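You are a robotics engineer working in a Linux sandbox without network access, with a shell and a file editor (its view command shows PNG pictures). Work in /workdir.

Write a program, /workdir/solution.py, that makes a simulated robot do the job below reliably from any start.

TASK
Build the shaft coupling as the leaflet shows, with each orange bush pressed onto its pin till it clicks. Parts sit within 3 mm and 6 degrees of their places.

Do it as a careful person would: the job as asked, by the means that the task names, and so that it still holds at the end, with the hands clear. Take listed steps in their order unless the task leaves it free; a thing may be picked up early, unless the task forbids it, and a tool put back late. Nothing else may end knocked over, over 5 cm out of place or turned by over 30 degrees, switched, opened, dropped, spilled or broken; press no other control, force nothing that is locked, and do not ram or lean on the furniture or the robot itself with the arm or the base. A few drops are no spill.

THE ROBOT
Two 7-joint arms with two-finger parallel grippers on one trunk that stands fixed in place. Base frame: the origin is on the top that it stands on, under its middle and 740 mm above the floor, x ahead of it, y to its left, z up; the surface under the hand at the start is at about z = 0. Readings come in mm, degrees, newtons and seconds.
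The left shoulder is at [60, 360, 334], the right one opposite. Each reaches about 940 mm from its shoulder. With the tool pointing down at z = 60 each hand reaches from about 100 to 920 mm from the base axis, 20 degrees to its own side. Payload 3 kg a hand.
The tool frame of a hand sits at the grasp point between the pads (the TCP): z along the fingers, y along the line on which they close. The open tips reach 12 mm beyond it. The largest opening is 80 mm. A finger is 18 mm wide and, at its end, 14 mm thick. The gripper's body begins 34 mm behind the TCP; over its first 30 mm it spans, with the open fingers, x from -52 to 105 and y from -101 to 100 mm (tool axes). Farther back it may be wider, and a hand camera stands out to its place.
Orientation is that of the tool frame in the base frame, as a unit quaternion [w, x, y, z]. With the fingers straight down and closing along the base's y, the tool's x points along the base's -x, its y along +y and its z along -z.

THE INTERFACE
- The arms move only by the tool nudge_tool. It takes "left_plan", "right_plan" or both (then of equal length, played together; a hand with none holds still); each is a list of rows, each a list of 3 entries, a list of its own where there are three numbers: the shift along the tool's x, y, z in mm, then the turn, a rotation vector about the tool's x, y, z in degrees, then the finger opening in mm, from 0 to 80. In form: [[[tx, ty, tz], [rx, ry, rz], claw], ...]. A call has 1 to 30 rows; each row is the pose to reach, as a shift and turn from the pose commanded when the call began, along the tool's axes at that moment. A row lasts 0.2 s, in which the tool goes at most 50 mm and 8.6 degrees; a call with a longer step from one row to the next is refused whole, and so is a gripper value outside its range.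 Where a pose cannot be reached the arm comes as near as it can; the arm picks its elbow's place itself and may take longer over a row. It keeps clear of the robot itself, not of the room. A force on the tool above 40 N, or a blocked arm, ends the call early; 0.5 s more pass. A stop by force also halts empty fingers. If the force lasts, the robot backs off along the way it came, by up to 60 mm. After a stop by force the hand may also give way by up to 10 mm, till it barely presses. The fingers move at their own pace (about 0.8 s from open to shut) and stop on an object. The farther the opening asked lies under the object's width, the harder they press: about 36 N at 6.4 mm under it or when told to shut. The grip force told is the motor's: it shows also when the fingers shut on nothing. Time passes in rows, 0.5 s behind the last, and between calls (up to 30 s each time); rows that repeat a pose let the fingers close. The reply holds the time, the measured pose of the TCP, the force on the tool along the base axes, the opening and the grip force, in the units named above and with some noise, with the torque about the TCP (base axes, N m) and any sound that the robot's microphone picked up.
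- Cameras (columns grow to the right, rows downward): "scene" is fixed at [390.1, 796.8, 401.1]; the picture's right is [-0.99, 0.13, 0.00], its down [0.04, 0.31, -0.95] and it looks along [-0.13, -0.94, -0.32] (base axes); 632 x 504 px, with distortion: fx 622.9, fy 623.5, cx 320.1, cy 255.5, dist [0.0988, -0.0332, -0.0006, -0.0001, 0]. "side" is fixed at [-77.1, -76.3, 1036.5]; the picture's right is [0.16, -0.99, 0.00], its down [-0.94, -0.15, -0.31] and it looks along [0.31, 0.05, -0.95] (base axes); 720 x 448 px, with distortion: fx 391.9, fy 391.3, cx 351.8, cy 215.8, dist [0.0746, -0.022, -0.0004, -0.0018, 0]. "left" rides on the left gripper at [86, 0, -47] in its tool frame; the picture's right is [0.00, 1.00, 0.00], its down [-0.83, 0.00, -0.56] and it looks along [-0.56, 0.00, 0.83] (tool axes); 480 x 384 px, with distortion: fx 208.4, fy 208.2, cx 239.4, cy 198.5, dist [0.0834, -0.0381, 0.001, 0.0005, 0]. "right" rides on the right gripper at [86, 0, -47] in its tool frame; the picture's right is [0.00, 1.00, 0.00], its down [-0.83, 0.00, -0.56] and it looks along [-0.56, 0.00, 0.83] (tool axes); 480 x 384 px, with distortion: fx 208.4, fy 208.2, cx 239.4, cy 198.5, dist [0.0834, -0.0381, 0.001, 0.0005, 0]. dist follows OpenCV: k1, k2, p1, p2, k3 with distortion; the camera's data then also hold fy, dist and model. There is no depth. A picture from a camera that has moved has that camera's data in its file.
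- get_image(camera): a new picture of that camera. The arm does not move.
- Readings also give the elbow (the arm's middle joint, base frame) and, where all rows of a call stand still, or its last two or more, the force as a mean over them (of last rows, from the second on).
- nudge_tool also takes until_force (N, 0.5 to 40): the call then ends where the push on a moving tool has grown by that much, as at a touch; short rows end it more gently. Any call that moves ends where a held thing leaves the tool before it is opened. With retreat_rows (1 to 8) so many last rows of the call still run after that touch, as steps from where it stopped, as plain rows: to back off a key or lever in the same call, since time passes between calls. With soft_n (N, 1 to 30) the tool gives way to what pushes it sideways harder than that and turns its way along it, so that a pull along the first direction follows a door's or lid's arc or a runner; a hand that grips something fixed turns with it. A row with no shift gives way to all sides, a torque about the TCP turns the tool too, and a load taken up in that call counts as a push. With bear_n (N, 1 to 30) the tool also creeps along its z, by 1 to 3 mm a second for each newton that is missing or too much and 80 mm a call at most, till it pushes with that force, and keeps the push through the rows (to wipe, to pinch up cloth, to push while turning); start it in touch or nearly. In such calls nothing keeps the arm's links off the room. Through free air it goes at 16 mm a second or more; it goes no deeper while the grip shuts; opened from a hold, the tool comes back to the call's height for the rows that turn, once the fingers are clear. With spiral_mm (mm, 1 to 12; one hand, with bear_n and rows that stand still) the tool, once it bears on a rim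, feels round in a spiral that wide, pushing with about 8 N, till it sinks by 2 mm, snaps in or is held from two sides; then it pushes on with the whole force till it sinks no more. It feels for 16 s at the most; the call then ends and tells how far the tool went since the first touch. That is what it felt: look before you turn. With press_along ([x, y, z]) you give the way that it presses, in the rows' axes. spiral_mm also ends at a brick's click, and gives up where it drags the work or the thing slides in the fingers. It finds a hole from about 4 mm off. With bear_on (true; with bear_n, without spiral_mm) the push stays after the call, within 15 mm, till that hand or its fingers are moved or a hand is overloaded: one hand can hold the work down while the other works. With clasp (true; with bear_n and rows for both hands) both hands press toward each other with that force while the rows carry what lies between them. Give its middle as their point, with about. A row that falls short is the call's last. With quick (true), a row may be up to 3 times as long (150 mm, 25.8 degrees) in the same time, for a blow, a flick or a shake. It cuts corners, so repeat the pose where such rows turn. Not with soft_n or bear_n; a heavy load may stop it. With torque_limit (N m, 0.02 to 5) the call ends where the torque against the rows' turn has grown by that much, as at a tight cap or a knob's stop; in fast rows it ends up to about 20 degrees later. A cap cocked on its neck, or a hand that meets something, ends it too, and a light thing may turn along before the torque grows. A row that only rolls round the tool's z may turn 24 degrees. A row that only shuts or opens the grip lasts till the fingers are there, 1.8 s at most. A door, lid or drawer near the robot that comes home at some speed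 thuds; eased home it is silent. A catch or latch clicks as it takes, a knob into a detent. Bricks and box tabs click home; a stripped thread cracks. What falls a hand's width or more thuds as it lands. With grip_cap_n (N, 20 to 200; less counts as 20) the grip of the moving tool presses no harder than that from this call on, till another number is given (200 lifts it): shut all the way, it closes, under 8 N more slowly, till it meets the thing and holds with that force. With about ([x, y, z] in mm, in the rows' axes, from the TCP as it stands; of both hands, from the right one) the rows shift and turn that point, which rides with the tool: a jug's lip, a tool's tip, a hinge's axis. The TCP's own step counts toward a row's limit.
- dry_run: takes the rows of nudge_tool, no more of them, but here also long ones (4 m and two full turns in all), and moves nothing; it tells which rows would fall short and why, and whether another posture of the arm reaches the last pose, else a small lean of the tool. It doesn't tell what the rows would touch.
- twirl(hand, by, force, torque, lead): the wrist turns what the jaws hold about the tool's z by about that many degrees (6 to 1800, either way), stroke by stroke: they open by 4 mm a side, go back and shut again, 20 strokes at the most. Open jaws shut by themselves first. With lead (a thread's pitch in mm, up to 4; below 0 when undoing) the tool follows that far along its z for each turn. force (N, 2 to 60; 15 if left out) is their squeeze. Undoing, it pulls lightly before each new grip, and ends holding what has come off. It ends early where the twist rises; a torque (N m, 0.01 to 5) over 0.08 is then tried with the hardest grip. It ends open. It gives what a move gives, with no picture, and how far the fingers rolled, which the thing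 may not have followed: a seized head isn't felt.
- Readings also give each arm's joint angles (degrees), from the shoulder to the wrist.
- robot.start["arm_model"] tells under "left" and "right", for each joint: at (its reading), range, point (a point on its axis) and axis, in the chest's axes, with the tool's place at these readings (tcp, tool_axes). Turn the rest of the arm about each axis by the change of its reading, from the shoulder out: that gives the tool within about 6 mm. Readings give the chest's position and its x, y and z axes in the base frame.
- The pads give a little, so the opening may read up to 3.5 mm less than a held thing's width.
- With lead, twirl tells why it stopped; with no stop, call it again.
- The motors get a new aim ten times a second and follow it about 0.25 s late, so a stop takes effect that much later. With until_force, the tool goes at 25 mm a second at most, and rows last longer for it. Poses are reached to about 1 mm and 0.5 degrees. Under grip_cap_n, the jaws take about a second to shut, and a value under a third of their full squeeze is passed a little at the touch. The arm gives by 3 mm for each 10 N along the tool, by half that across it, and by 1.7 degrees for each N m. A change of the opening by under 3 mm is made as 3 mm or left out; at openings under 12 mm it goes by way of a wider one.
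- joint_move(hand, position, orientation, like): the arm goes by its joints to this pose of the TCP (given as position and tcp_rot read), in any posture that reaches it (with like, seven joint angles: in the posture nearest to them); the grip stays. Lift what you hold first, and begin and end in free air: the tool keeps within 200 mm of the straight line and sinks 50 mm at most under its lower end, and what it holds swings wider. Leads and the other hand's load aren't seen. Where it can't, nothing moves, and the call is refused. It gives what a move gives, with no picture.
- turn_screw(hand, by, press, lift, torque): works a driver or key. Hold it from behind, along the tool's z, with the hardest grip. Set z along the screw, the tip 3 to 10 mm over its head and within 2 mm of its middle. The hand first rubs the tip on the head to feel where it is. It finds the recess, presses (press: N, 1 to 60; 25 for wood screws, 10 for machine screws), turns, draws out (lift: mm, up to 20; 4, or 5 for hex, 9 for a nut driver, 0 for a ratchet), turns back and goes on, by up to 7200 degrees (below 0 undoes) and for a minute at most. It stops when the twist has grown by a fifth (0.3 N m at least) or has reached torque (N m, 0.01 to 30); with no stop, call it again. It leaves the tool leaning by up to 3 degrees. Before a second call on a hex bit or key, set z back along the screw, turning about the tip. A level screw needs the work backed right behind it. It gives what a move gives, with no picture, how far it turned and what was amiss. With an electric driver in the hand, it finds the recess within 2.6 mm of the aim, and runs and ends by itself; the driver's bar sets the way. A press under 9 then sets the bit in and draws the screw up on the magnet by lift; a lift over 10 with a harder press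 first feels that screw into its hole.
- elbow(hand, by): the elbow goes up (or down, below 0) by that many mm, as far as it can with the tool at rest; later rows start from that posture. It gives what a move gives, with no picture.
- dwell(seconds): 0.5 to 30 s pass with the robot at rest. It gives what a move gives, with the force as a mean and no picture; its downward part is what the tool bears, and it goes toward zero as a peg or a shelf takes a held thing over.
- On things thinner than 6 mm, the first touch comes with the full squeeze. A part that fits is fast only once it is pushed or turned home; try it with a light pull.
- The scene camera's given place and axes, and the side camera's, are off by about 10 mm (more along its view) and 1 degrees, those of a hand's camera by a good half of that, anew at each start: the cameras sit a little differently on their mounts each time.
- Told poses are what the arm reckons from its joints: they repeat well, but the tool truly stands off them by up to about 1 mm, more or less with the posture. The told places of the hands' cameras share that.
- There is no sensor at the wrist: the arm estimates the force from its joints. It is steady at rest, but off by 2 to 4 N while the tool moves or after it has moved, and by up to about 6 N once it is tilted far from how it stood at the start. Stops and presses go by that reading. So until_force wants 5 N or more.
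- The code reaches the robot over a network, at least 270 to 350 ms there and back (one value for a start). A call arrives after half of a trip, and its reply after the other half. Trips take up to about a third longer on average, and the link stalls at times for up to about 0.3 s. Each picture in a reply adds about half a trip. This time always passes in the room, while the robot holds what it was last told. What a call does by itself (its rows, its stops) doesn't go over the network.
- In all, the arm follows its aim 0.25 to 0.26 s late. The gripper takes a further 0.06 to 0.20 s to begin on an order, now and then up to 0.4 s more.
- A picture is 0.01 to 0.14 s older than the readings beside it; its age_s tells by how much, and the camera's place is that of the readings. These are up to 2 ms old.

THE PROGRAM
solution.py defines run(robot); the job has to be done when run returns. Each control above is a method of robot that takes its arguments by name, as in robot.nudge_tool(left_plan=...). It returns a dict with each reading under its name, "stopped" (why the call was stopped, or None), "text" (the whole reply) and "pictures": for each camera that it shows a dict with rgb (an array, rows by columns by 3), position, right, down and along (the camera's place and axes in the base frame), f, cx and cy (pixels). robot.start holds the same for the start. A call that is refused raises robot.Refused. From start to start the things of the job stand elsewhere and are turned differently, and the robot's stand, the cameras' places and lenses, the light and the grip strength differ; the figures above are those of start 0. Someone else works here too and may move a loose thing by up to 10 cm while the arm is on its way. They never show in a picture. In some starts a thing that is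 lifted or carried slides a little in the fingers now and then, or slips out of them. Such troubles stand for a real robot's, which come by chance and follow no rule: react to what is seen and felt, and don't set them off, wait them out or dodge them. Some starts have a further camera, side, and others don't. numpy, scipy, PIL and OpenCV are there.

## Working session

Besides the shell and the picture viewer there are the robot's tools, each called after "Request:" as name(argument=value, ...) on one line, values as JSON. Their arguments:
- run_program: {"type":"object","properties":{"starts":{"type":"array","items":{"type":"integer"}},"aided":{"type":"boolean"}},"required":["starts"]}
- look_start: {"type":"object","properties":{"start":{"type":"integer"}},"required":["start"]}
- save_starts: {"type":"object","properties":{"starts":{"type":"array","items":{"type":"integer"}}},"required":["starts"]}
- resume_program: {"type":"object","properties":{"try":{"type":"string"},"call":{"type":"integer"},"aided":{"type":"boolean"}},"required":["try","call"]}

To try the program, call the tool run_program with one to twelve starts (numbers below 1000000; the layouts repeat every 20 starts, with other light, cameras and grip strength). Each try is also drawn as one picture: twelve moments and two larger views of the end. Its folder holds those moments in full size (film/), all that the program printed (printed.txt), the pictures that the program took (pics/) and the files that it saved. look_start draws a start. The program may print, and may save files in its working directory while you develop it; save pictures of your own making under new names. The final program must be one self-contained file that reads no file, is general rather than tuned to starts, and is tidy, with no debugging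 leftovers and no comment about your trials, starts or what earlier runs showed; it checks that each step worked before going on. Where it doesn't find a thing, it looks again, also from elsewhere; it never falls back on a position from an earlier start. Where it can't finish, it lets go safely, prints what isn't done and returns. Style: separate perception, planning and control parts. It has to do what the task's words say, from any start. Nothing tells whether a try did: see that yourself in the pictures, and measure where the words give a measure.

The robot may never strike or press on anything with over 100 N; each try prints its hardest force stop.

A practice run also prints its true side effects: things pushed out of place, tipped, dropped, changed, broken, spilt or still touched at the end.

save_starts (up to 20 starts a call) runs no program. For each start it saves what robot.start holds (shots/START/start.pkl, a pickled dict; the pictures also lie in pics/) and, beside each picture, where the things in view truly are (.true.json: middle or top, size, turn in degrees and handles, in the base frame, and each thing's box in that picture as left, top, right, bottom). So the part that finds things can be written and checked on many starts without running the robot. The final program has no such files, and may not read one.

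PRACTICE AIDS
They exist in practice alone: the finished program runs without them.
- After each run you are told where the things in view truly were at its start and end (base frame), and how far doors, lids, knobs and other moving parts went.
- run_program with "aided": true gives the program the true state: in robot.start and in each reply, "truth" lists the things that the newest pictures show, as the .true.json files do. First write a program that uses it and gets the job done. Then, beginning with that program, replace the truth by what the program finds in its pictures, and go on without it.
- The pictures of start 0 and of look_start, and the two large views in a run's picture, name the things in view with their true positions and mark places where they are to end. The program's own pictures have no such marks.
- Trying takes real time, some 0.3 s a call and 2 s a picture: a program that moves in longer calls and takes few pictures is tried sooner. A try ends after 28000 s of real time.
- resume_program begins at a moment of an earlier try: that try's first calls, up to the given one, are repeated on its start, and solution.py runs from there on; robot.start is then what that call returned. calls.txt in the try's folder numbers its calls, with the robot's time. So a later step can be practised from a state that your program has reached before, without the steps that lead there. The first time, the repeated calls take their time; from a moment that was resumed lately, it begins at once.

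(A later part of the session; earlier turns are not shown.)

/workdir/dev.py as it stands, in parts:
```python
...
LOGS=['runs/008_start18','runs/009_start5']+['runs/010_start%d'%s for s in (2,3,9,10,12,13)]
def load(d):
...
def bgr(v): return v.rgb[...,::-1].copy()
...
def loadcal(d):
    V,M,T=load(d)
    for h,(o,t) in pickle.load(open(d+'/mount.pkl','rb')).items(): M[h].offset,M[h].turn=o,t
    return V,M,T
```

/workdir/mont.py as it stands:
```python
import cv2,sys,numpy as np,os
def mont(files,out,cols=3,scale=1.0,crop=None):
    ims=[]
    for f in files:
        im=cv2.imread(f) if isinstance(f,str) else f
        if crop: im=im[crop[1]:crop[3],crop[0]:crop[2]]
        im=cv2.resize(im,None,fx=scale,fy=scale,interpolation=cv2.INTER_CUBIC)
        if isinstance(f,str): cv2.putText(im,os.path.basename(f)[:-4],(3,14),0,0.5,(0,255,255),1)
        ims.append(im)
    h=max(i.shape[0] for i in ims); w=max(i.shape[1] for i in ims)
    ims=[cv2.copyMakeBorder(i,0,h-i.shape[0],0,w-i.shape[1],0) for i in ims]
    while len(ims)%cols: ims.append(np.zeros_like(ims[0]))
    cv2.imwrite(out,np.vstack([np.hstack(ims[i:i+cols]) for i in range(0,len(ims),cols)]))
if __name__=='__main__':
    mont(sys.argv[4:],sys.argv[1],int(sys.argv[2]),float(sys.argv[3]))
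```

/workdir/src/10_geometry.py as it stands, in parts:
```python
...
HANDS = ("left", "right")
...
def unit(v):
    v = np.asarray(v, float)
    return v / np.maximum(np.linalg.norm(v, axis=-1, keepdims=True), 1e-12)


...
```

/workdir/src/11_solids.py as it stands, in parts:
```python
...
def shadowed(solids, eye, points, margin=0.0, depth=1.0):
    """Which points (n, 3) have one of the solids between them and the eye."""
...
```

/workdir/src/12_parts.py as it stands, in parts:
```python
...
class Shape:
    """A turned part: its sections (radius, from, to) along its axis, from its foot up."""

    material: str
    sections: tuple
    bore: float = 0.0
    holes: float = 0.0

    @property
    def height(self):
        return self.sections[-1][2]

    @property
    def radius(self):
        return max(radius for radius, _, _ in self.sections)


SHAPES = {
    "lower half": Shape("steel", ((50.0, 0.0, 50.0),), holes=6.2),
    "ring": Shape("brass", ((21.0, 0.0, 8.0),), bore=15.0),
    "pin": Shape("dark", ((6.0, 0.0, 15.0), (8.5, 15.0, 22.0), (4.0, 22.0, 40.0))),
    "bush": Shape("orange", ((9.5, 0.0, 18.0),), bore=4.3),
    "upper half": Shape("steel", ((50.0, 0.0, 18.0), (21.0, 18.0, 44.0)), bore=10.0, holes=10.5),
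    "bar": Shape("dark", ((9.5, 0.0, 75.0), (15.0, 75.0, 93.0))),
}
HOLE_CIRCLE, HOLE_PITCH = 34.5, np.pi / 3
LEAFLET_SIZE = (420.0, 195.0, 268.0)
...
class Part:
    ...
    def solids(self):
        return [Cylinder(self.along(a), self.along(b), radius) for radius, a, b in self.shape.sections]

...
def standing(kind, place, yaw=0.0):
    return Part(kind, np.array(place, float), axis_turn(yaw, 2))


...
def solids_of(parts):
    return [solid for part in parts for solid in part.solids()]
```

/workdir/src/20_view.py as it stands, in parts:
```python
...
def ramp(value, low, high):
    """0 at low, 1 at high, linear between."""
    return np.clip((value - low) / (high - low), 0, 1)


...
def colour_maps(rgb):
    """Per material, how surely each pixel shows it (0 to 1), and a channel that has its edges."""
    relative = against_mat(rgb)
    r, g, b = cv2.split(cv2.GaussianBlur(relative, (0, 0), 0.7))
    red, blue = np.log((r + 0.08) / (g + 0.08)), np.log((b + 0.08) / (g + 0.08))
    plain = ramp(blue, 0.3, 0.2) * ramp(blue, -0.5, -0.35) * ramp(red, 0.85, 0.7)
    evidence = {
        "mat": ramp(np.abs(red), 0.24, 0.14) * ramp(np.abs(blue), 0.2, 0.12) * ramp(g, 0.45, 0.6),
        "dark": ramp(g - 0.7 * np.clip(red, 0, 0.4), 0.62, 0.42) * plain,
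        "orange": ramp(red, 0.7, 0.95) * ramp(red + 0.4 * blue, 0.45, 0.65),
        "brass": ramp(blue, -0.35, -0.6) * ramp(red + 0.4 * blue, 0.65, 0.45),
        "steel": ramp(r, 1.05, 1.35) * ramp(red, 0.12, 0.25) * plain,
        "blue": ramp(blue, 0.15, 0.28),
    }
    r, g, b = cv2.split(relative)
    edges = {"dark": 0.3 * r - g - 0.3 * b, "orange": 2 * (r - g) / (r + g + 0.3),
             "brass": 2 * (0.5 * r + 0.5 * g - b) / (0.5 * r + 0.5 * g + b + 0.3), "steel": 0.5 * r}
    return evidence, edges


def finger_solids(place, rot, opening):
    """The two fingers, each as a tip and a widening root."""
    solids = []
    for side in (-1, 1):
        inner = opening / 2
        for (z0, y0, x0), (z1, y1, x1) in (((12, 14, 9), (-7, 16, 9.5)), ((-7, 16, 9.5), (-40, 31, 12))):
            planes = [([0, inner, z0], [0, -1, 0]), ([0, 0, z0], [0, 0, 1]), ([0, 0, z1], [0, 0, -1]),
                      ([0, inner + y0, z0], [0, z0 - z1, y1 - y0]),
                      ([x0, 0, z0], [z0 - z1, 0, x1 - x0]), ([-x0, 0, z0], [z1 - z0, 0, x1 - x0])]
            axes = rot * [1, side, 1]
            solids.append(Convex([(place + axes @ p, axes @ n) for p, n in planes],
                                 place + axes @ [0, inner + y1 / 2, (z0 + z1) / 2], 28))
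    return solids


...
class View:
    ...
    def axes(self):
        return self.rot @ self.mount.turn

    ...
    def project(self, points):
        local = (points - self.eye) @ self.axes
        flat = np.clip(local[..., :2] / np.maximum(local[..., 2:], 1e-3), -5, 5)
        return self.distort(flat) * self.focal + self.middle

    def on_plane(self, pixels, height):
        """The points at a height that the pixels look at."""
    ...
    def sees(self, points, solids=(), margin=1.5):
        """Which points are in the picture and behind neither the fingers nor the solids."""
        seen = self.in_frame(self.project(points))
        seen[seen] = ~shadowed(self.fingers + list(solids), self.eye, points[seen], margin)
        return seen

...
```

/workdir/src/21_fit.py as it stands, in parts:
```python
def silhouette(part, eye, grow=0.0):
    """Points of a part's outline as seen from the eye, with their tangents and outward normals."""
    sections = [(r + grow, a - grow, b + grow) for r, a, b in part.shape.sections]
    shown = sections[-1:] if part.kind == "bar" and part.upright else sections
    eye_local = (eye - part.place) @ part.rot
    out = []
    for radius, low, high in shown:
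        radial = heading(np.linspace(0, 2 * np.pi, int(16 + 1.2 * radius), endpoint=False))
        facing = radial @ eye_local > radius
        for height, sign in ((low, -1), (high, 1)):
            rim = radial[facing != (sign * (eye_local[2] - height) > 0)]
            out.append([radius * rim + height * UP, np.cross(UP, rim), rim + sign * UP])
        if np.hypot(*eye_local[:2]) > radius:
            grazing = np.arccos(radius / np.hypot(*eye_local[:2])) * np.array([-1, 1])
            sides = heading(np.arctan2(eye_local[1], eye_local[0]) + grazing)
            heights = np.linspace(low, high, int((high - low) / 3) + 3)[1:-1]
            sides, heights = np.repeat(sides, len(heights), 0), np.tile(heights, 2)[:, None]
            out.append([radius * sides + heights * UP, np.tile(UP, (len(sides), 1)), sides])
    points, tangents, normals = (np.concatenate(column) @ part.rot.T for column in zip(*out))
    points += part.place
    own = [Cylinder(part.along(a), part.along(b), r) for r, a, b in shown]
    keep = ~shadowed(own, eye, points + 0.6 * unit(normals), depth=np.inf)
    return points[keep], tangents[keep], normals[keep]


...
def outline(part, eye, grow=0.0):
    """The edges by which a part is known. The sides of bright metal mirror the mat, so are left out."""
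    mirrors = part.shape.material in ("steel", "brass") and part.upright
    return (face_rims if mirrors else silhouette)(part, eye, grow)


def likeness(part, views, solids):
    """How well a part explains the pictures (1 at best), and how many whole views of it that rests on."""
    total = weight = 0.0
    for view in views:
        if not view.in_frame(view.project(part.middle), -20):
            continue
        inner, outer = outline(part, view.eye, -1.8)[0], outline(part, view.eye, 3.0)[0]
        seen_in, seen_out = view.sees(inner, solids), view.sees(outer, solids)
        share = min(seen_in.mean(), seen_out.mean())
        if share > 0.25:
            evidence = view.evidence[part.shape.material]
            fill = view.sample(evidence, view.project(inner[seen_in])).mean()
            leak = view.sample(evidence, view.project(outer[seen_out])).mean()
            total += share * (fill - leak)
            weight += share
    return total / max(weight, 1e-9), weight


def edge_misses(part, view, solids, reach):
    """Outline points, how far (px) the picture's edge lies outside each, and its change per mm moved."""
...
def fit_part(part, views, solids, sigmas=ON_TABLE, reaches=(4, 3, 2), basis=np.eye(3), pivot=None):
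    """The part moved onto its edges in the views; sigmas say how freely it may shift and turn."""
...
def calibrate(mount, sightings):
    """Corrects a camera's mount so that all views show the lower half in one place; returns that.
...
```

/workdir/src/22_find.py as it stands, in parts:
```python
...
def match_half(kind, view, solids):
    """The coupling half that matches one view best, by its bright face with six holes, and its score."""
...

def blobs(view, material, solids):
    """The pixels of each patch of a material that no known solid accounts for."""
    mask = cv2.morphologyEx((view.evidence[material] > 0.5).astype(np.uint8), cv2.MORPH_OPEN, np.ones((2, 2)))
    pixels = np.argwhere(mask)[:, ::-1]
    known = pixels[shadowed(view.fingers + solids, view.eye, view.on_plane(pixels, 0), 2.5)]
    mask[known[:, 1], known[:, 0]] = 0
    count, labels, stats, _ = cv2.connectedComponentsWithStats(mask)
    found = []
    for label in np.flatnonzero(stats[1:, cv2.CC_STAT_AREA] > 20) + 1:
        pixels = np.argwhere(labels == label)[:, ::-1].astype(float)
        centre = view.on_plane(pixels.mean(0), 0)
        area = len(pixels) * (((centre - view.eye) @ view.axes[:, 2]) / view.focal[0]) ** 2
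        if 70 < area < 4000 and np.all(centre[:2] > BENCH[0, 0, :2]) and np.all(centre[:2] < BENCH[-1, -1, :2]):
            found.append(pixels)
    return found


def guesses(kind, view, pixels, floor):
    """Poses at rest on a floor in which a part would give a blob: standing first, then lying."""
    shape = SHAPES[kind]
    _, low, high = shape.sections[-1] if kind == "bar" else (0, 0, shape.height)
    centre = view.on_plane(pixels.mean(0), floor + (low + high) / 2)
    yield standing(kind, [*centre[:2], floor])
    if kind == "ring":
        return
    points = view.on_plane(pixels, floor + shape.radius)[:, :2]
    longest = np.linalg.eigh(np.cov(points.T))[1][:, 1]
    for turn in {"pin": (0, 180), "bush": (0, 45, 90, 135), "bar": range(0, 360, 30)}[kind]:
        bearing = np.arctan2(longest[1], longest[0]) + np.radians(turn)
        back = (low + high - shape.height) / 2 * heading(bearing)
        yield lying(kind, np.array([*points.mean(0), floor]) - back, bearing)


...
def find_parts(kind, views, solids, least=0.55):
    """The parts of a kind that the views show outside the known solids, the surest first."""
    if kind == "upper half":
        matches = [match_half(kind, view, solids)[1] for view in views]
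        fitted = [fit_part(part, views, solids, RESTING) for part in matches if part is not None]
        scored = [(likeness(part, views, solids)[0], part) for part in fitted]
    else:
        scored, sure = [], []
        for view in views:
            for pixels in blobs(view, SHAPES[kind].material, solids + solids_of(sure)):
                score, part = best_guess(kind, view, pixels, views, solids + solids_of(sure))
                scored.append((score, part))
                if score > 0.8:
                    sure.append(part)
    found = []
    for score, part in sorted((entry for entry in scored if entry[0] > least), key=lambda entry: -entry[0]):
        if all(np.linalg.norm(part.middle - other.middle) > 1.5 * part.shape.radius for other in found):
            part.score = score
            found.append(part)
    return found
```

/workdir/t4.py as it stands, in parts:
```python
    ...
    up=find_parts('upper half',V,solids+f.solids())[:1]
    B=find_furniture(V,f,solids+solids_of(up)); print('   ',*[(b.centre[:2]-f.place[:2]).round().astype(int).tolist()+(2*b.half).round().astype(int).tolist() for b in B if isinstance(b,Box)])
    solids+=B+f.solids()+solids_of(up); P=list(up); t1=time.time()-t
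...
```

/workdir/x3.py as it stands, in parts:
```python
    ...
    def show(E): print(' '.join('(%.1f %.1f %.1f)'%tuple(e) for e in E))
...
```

```bash
cd /workdir; python - <<'E'
s=open('src/20_view.py').read()
a=s.index('    plain = ramp'); b=s.index('    return evidence, edges')
s=s[:a]+'''    strength, hue = np.hypot(red, blue), np.degrees(np.arctan2(-blue, red))
    plain = ramp(blue, 0.3, 0.2) * ramp(blue, -0.4, -0.25) * ramp(red, 0.65, 0.5)
    evidence = {
        "mat": ramp(np.abs(red), 0.2, 0.12) * ramp(np.abs(blue), 0.2, 0.12) * ramp(g, 0.45, 0.6),
        "dark": ramp(g - 1.1 * np.clip(red, 0, 0.3), 0.66, 0.48) * plain,
        "orange": ramp(strength, 0.5, 0.68) * ramp(np.abs(hue - 22), 21, 15),
        "brass": ramp(strength, 0.4, 0.58) * ramp(np.abs(hue - 62), 23, 17),
        "steel": ramp(r, 1.05, 1.35) * ramp(red, 0.1, 0.2) * plain,
    }
    r, g, b = cv2.split(relative)
    edges = {"dark": 0.3 * r - g - 0.3 * b, "orange": 0.4 * (r - g) - 0.8 * b,
             "brass": 0.2 * (r + g) - 1.1 * b, "steel": 0.5 * r}
'''+s[b:]
open('src/20_view.py','w').write(s.replace('(-40, 31, 12)','(-40, 35, 12)'))
s=open('src/21_fit.py').read()
s=s.replace('''    mirrors = part.shape.material in ("steel", "brass") and part.upright
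    return (face_rims if mirrors else silhouette)(part, eye, grow)''','''    return (face_rims if part.shape.material == "steel" else silhouette)(part, eye, grow)''').replace("The sides of bright metal mirror","Steel sides mirror")
s=s.replace("outline(part, view.eye, -1.8)","outline(part, view.eye, -2.0)")
open('src/21_fit.py','w').write(s)
s=open('src/22_find.py').read()
a=s.index('def blobs'); b=s.index('def guesses')
s=s[:a]+'''def blobs(view, kind, solids):
    """The pixels of each patch on the mat that could be a part of a kind and no known solid accounts for."""
    shape = SHAPES[kind]
    mask = cv2.morphologyEx((view.evidence[shape.material] > 0.5).astype(np.uint8), cv2.MORPH_OPEN, np.ones((2, 2)))
    pixels = np.argwhere(mask)[:, ::-1]
    known = pixels[shadowed(view.fingers + solids, view.eye, view.on_plane(pixels, 0), 2.5)]
    mask[known[:, 1], known[:, 0]] = 0
    _, labels, stats, _ = cv2.connectedComponentsWithStats(mask)
    found = []
    for label in np.flatnonzero(stats[1:, cv2.CC_STAT_AREA] > 20) + 1:
        blob = (labels == label).astype(np.uint8)
        pixels = np.argwhere(blob)[:, ::-1].astype(float)
        scale = (view.on_plane(pixels.mean(0), shape.height / 2) - view.eye) @ view.axes[:, 2] / view.focal[0]
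        length = np.ptp(pixels, axis=0).max() * scale
        around = np.argwhere(cv2.dilate(blob, np.ones((15, 15))) > cv2.dilate(blob, np.ones((9, 9))))[:, ::-1]
        around = around[~shadowed(view.fingers + solids, view.eye, view.on_plane(around, 0), 2.5)]
        if (len(pixels) * scale ** 2 > shape.radius ** 2 and length < 3 * max(shape.height, shape.radius)
                and len(around) and view.evidence["mat"][around[:, 1], around[:, 0]].mean() > 0.6):
            found.append(pixels)
    return found


'''+s[b:]
s=s.replace("blobs(view, SHAPES[kind].material, solids + solids_of(sure))","blobs(view, kind, solids + solids_of(sure))")
open('src/22_find.py','w').write(s)
E
sed -i "s/^    B=find_furn/    B=find_furn/; s/; print('   ',\*\[(b.centre.*$//" t4.py; python t4.py 2>&1 | grep -v leaflet
```

```text
     | ring 1/1 0.80 | bush 6/6 0.98 0.96 0.92 0.89 0.88[-0.5 -1.6  0. ] 0.80 | uppe 1/1 0.82[-1.1 -1.5 -0. ] | bar 1/1 0.86 | pin 8/6 0.99 0.98 0.98 0.97 0.95 0.91L[-1.7  2.3  0.3] 0.53LFALSE[ 527. -589.    9.] 0.31LFALSE[496. 606.   9.] t 3.7 13.5
     | ring 1/1 0.85 | bush 6/6 0.99 0.98 0.98 0.97 0.96 0.92 | uppe 1/1 0.89 | bar 1/1 0.91 | pin 7/6 1.00 0.99 0.99 0.98 0.89 0.61 0.35LFALSE[348. 409.   9.] t 3.9 11.6
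     | ring 1/1 1.00 | bush 6/6 0.99 0.98 0.97 0.97 0.90 0.87 | uppe 1/1 0.80 | bar 2/1 0.66 0.35LFALSE[615. 529.  13.] | pin 6/6 0.99 0.99 0.99 0.98 0.98 0.96 t 3.9 11.2
     | ring 1/1 0.98[0.9 0.9 1. ] | bush 6/6 0.99 0.99 0.99 0.99 0.98 0.98 | uppe 1/1 0.88 | bar 1/1 0.80[ 0.8 -1.3 -0.4] | pin 8/6 1.00 1.00 0.99 0.98 0.97 0.90 0.45LFALSE[559. 628.   9.] 0.45LFALSE[664. 210.   9.] t 3.9 12.2
     | ring 1/1 0.99 | bush 6/6 0.99 0.98 0.98 0.98 0.93 0.86 | uppe 1/1 0.89 | bar 1/1 0.83 | pin 6/6 1.00 0.99 0.98 0.95 0.95 0.91 t 4.2 11.9
     | ring 1/1 0.93 | bush 6/6 0.99 0.98 0.98 0.98 0.95 0.90 | uppe 1/1 0.91 | bar 4/1 0.61[ 2.1  1.8 -0.4] 0.47LFALSE[ -43. -708.   13.] 0.36LFALSE[ 349. -792.   13.] 0.35LFALSE[ 389. -791.   13.] | pin 6/6 1.00 1.00 0.99 0.98 0.98 0.87[0.7 1.6 0. ] t 4.1 14.3
     | ring 1/1 0.96[1.1 1.  0.1] | bush 6/6 0.99 0.98 0.98 0.97 0.97 0.90 | uppe 1/1 0.89[ 0.6 -0.3 -1.4] | bar 1/1 0.92 | pin 8/6 1.00 0.99 0.99 0.99 0.98 0.94[-0.2  1.6  0. ] 0.58LFALSE[636. 527.   9.] 0.40LFALSE[586. 517.   9.] t 4.1 11.7
     | ring 1/1 0.98 | bush 6/6 1.00 1.00 1.00 1.00 0.98[-0.2 -1.7  0.3] 0.98 | uppe 1/1 0.89[-0.6 -1.6 -0.6] | bar 1/1 0.99 | pin 6/6 1.00 1.00 0.99 0.99 0.99 0.99 t 3.6 9.8
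```

```bash
cd /workdir; cat > t6.py <<'E'
exec(open('dev.py').read())
V,M,T=load('runs/005_start0'); print([v.tag for v in V])
W=[v for v in V if v.tag.startswith('cal')]; F=[match_half('lower half',v,[]) for v in W]; print([round(s,2) for s,_ in F])
f=calibrate(M['right'],[(v,p,0.05 if v.place[2]<140 else .5) for v,(s,p) in list(zip(W,F))[::-1] if s>.8]); print(f.place,M['right'].offset)
pickle.dump({h:(m.offset,m.turn) for h,m in M.items()},open('runs/005_start0/mount.pkl','wb'))
NAME={'ring':'brass','bush':'orange','upper half':'upper','bar':'line','pin':'drive'}
def crop(v,p,size=45,z=4):
    u=v.project(p.middle).astype(int); im=cv2.copyMakeBorder(bgr(v),100,100,100,100,0)[u[1]+100-size:u[1]+100+size,u[0]+100-size:u[0]+100+size]
    im=cv2.resize(im,None,fx=z,fy=z,interpolation=cv2.INTER_CUBIC); P=outline(p,v.eye)[0]
    for q in v.project(P[v.sees(P)]): cv2.circle(im,tuple(((q-u+size+.5)*z).astype(int)),1,(0,0,255) if p.kind!='bush' else (255,255,0),-1)
    return im
ims=[]
for i,v in enumerate(V):
    if v.tag.startswith('at'):
        t=min(v.truth,key=lambda t:np.hypot(*(np.array(t['centre'][:2])-v.place[:2]))); kind=[k for k in NAME if t['name'].startswith(NAME[k])][0]
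        p=standing(kind,[*t['centre'][:2],0],np.radians(t['yaw'])); vs=V[i-1:i+1]
        print(v.tag,t['centre'],[w.place[2] for w in vs],*[fit_part(p,[w],[]).place for w in vs],fit_part(p,vs,[],LEVEL).place)
        p=fit_part(p,vs,[],LEVEL); ims+=[crop(w,p,*((90,2) if kind=='upper half' else (45,4) if kind!='ring' else (60,3))) for w in vs]
mont(ims,'v/show.png',4,1)
E
python t6.py
```

```text
['a', 'dwell', 'dwell', 'cal', 'dwell', 'cal', 'dwell', 'cal', 'dwell', 'cal', 'dwell', 'cal', 'pin hover', 'pin hover', 'pin at', 'pin shut', 'pin up', 'bush hover', 'bush hover', 'bush at', 'bush shut', 'bush up', 'ring hover', 'ring hover', 'ring at', 'ring shut', 'ring up', 'upper hover', 'upper hover', 'upper at', 'upper shut', 'upper up']
[np.float64(1.0), np.float64(1.0), np.float64(1.0), np.float64(1.0), np.float64(1.0)]
[280.01 -40.54  -0.  ] [ 88.28   6.62 -50.48]Traceback (most recent call last):
  File "/workdir/t6.py", line 19, in <module>
    mont(ims,'v/show.png',4,1)
    ~~~~^^^^^^^^^^^^^^^^^^^^^^
  File "/workdir/mont.py", line 10, in mont
    h=max(i.shape[0] for i in ims); w=max(i.shape[1] for i in ims)
ValueError: max() iterable argument is empty
```

View /workdir/v/show.png

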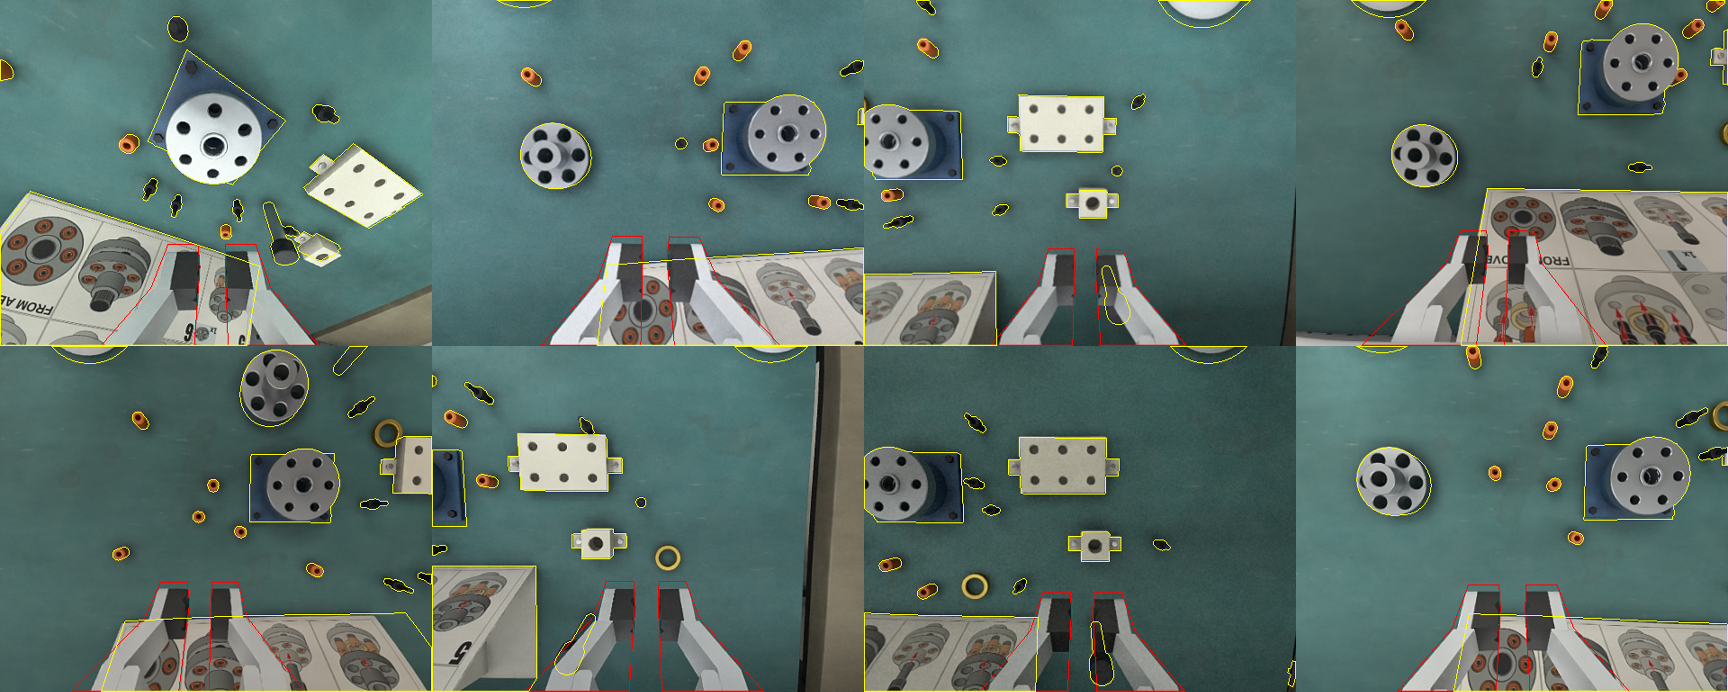

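```bash
cd /workdir; sed -i "s/v.tag.startswith('at')/v.tag.endswith(' at')/; s/; print(\[v.tag for v in V\])//; s/vs=V\[i-1:i+1\]/vs=V[i-2:i+1]/; s/for w in vs\]$/for w in vs[1:]]/" t6.py; python t6.py
```

```text
[np.float64(1.0), np.float64(1.0), np.float64(1.0), np.float64(1.0), np.float64(1.0)]
[280.01 -40.54  -0.  ] [ 88.28   6.62 -50.48]Traceback (most recent call last):
  File "/workdir/t6.py", line 15, in <module>
    t=min(v.truth,key=lambda t:np.hypot(*(np.array(t['centre'][:2])-v.place[:2]))); kind=[k for k in NAME if t['name'].startswith(NAME[k])][0]
TypeError: 'NoneType' object is not iterable
```

View /workdir/v/show.png

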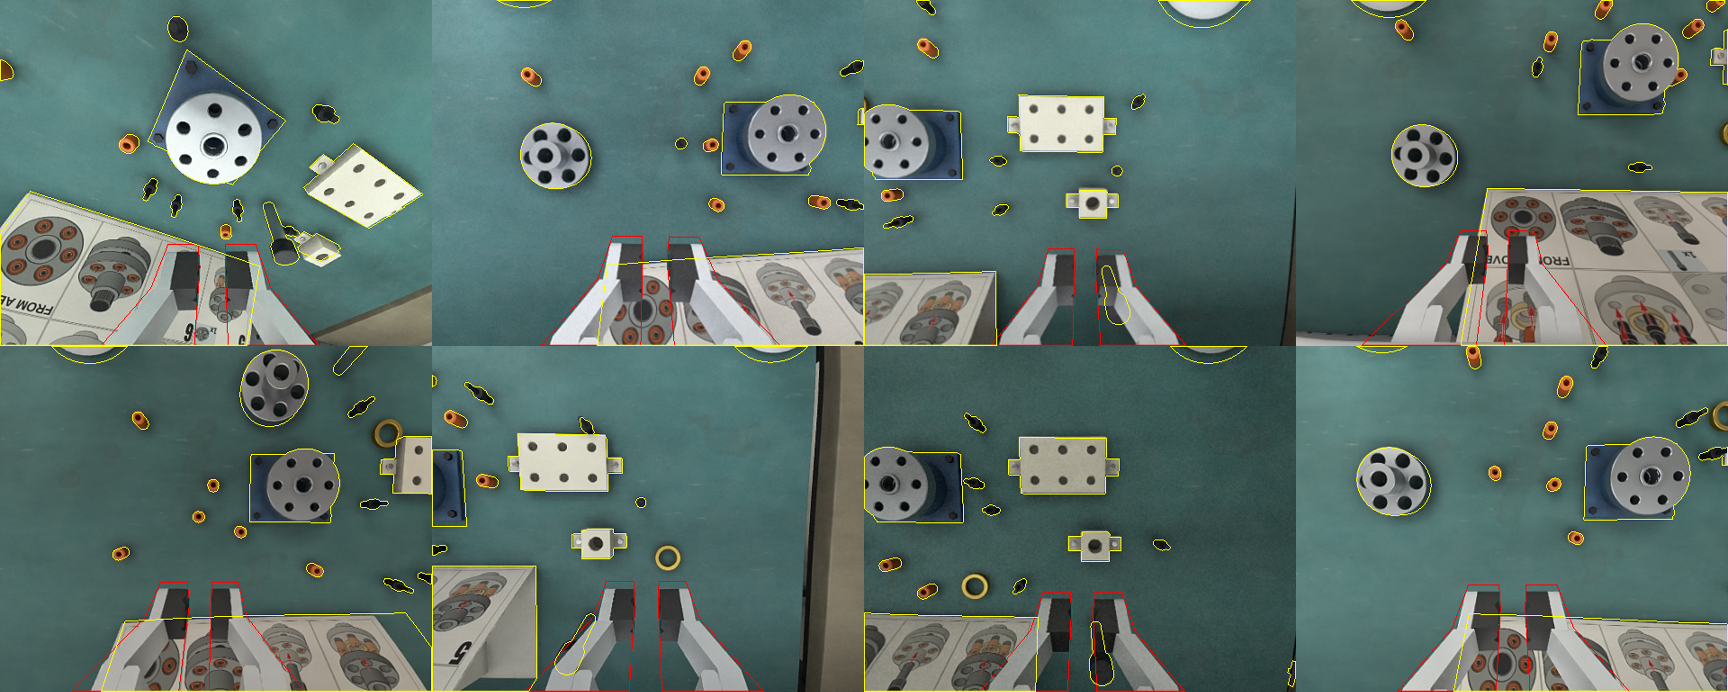

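```bash
cd /workdir; python - <<'E'
s=open('t6.py').read()
a=s.index("        t=min(v.truth"); b=s.index("        p=standing")
s=s[:a]+"        kind=[k for k in NAME if k.startswith(v.tag.split()[0])][0]; t=dict(centre=v.place,yaw=99)\n"+s[b:]
open('t6.py','w').write(s)
E
python t6.py
```

```text
[np.float64(1.0), np.float64(1.0), np.float64(1.0), np.float64(1.0), np.float64(1.0)]
[280.01 -40.54  -0.  ] [ 88.28   6.62 -50.48]
pin at [ 437.8 -115.4   36.1] [np.float64(125.1), np.float64(75.8), np.float64(36.1)] [ 437.12 -115.6    -0.  ] [ 438.57 -115.29   -0.  ] [ 440.16 -115.91   -0.  ] [ 437.11 -115.5     1.46]
bush at [ 362.4 -239.9   16.2] [np.float64(106.4), np.float64(55.6), np.float64(16.2)] [ 363.07 -240.12   -0.  ] [ 363.07 -240.23   -0.  ] [ 364.11 -240.46    0.  ] [ 363.1  -240.3     0.04]
ring at [380.8 -46.4  13.3] [np.float64(103.1), np.float64(54.2), np.float64(13.3)] [382.36 -46.15   0.  ] [380.6  -45.82   0.  ] [380.8 -46.4   0. ] [380.41 -45.86   2.43]
upper at [ 410.  -331.4   37.9] [np.float64(129.0), np.float64(77.9), np.float64(37.9)] [ 409.34 -331.18   -0.  ] [ 409.38 -331.12    0.  ] [ 410.2  -331.22    0.  ] [ 409.03 -331.1     0.88]
```

View /workdir/v/show.png

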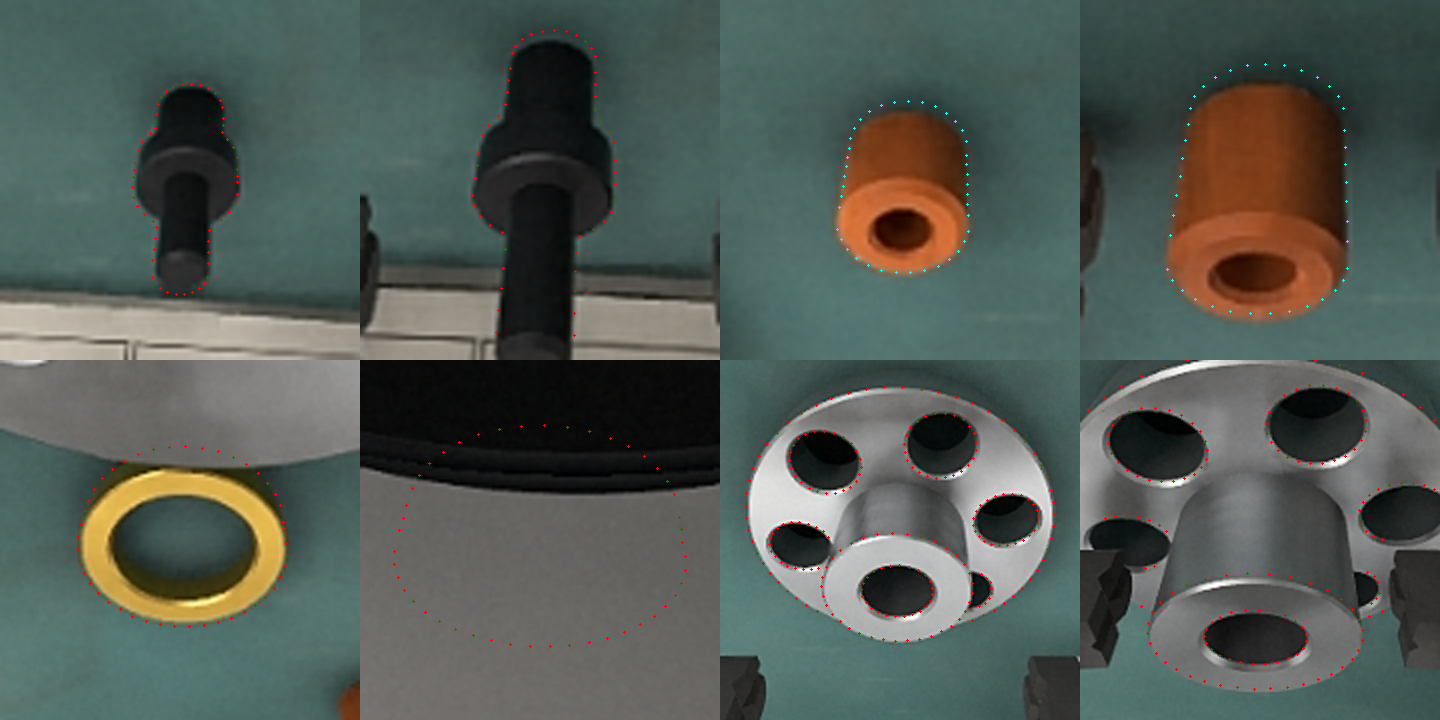

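```bash
cd /workdir; python - <<'E'
s=open('src/21_fit.py').read()
s=s.replace('''    sections = [(r + grow, a - grow, b + grow) for r, a, b in part.shape.sections]
    shown = sections[-1:] if part.kind == "bar" and part.upright else sections
''','''    sections = part.shape.sections[-1:] if part.kind == "bar" else part.shape.sections
    bevel = part.shape.bevel
    shown = [(r + grow, a - grow + bevel, b + grow - bevel) for r, a, b in sections]
    if grow == 0:
        shown += [(r - bevel, a, b) for r, a, b in sections]
''').replace("points + 0.6 * unit(normals), depth","points + 0.3 * unit(normals), depth")
open('src/21_fit.py','w').write(s)
s=open('src/12_parts.py').read()
s=s.replace("    bore: float = 0.0\n","    bevel: float = 1.0\n    bore: float = 0.0\n")
open('src/12_parts.py','w').write(s)
E
cat > t7.py <<'E'
exec(open('dev.py').read())
import dataclasses
NAME={'ring':'brass','bush':'orange','upper half':'upper','bar':'line','pin':'drive','lower half':'lower'}
S={k:[] for k in NAME}
def add(kind,p,V,solids,far=215):
    vs=[v for v in V if np.linalg.norm(v.eye-p.middle)<far and likeness(p,[v],solids)[1]>.6 and likeness(fit_part(p,[v],solids),[v],solids)[0]>.75]
    if vs: S[kind].append((fit_part(p,vs,solids),vs,solids))
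V,M,T=load('runs/011_start20')
W=[v for v in V if v.tag in('done brass','over drive','done drive','over orange')][:6]; F=[match_half('lower half',v,[]) for v in W]
f=calibrate(M['right'],[(v,p,0.3) for v,(s,p) in zip(W,F) if s>.6]); print([round(s,2) for s,_ in F],f.place,M['right'].offset)
pickle.dump({h:(m.offset,m.turn) for h,m in M.items()},open('runs/011_start20/mount.pkl','wb'))
for i,v in enumerate(V):
    if v.tag.startswith('at'):
        kind=[k for k in NAME if v.tag[3:].startswith(NAME[k])][0]; add(kind,standing(kind,[*v.place[:2],0],np.radians(99)),V[i-1:i+1],f.solids())
V,M,T=loadcal('runs/005_start0')
for i,v in enumerate(V):
    if v.tag.endswith(' at'):
        kind=[k for k in NAME if k.startswith(v.tag.split()[0])][0]; add(kind,standing(kind,[*v.place[:2],0],np.radians(99)),V[i-2:i+1],f.solids())
for d in LOGS[::2]:
    V,M,T=loadcal(d); f=[standing('lower half',[*t['centre'][:2],0],np.radians(-90)) for t in T if t['name'].startswith('lower')][0]
    for h in HANDS: add('lower half',f,[v for v in V if v.hand==h],[],170)
    for t in T:
        for kind in ('ring','bar'):
            if t['name'].startswith(NAME[kind]): add(kind,standing(kind,[*t['centre'][:2],0]),V,f.solids(),260)
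def cost(kind):
    c=[]
    for p,vs,so in S[kind]:
        p=fit_part(p,vs,so,(20,20,.3,1e-6,1e-6,.5),(3,2)); c+=[np.log1p((edge_misses(p,v,so,3)[1]/.4)**2).mean() for v in vs]
    return np.mean(c)
def tune(kind,x,make):
    x=np.array(x,float); SHAPES[kind]=make(x); best=c0=cost(kind)
    for step in (1,.5,.25,.12):
        for _ in range(2):
            for i in range(len(x)):
                for s in (step,-step):
                    y=x.copy(); y[i]+=s; SHAPES[kind]=make(y); c=cost(kind)
                    if c<best: best,x=c,y; break
    SHAPES[kind]=make(x); print(kind,sum(len(s[1]) for s in S[kind]),'%.3f -> %.3f'%(c0,best),x)
tune('pin',[6,15,8.5,22,4,1],lambda x:Shape('dark',((x[0],0,x[1]),(x[2],x[1],x[3]),(x[4],x[3],40)),bevel=x[5]))
tune('bush',[9.5,1.5],lambda x:Shape('orange',((x[0],0,18),),bevel=x[1]))
tune('ring',[21,.6],lambda x:Shape('brass',((x[0],0,8),),bevel=x[1]))
tune('bar',[15,75,1],lambda x:Shape('dark',((9.5,0,x[1]),(x[0],x[1],93)),bevel=x[2]))
tune('upper half',[50,18,21,10,10.5],lambda x:Shape('steel',((x[0],0,x[1]),(x[2],x[1],44)),bore=x[3],holes=x[4]))
tune('lower half',[50,6.2],lambda x:Shape('steel',((x[0],0,50),),holes=x[1]))
for r in (34,34.25,34.5,34.75,35): HOLE_CIRCLE=r; print(r,cost('lower half'),cost('upper half'))
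E
time python t7.py
```

```text
[np.float64(0.97), np.float64(0.93), np.float64(0.91), np.float64(0.84), np.float64(0.84), np.float64(0.78)] [279.18 -40.3    0.  ] [ 83.63   2.67 -43.79]
pin 7 1.145 -> 0.994 [ 6.  17.   8.5 22.   4.   2. ]
bush 7 0.751 -> 0.749 [9.5 1. ]
ring 10 1.110 -> 0.891 [22.    0.48]
bar 2 0.309 -> 0.288 [15.12 75.    1.  ]
upper half 4 1.434 -> 0.900 [49.25 18.   20.25  9.75 10.  ]
lower half 10 0.742 -> 0.709 [49.87  5.95]
34 0.9706404543482232 1.1893787722817952
34.25 0.827244578845779 1.0274208385465236
34.5 0.7087638089258261 0.9003959555126281
34.75 0.6267193476028485 0.9426806830677377
35 0.6379430558747619 1.04686508615461
real	0m11.284s
user	0m10.824s
sys	0m0.660s
```

```bash
cd /workdir; python - <<'E'
s=open('t7.py').read()
s=s[:s.index("def cost")]+'''
def crop(v,p,so,size=45,z=4):
    u=v.project(p.middle).astype(int); im=cv2.copyMakeBorder(bgr(v),100,100,100,100,0)[u[1]+100-size:u[1]+100+size,u[0]+100-size:u[0]+100+size]
    im=(255*(cv2.resize(im,None,fx=z,fy=z,interpolation=cv2.INTER_CUBIC)/255)**.7).astype(np.uint8); P,m,g=edge_misses(p,v,so,3)
    for q,mm in zip(v.project(P),m): cv2.circle(im,tuple(((q-u+size+.5)*z).astype(int)),2,(0,255,0) if abs(mm)<.35 else (0,0,255) if mm>0 else (255,255,0),-1)
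    return im
ims=[]
for kind in ('pin','bush'):
    for p,vs,so in S[kind][:2]:
        q=fit_part(p,vs,so,LEVEL); print(kind,*[fit_part(p,[w],so).place for w in vs],q.place)
        ims+=[crop(w,q,so,54,3) for w in vs]
for kind,n in (('ring',1),('bar',1),('upper half',1),('lower half',1)):
    for p,vs,so in S[kind][:n]:
        q=fit_part(p,vs,so,LEVEL); print(kind,*[fit_part(p,[w],so).place for w in vs],q.place)
        ims+=[crop(w,q,so,81,2) for w in vs[:2]]
mont(ims,'v/show.png',5,1)
'''
open('t8.py','w').write(s)
E
sed -i 's/(8.5, 15.0, 22.0), (4.0, 22.0, 40.0)))/(8.5, 15.0, 22.0), (4.0, 22.0, 40.0)), bevel=1.0)/; s/((50.0, 0.0, 18.0), (21.0, 18.0, 44.0)), bore=10.0, holes=10.5/((49.5, 0.0, 18.0), (20.5, 18.0, 44.0)), bore=9.8, holes=10.1/; s/holes=6.2/holes=6.0/; s/HOLE_PITCH = 34.5/HOLE_PITCH = 34.75/; s/((21.0, 0.0, 8.0),), bore/((21.0, 0.0, 8.0),), bevel=0.4, bore/' src/12_parts.py; python t8.py
```

```text
[np.float64(0.98), np.float64(0.93), np.float64(0.9), np.float64(0.83), np.float64(0.82), np.float64(0.77)] [279.26 -40.24   0.  ] [ 83.67   2.74 -43.77]
pin [ 437.1  -115.05    0.  ] [ 439.7  -114.31    0.  ] [ 436.97 -114.41    1.35]
pin [372.83  46.49   0.  ] [373.86  46.72   0.  ] [372.43  46.7    0.94]
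bush [ 363.02 -240.3     0.  ] [ 364.21 -239.76   -0.  ] [ 363.74 -239.78    0.22]
bush [439.6   3.4   0. ] [440.88   3.66   0.  ] [439.48   3.63   0.76]
ring [381.58 -44.75   0.  ] [378.15 -46.01   7.05]
bar [329.85  99.37   0.  ] [328.68  99.59   0.93]
upper half [ 409.55 -330.62    0.  ] [ 409.16 -330.58    0.51]
lower half [329.78   9.5   -0.  ] [329.89   9.61  -0.22]
```

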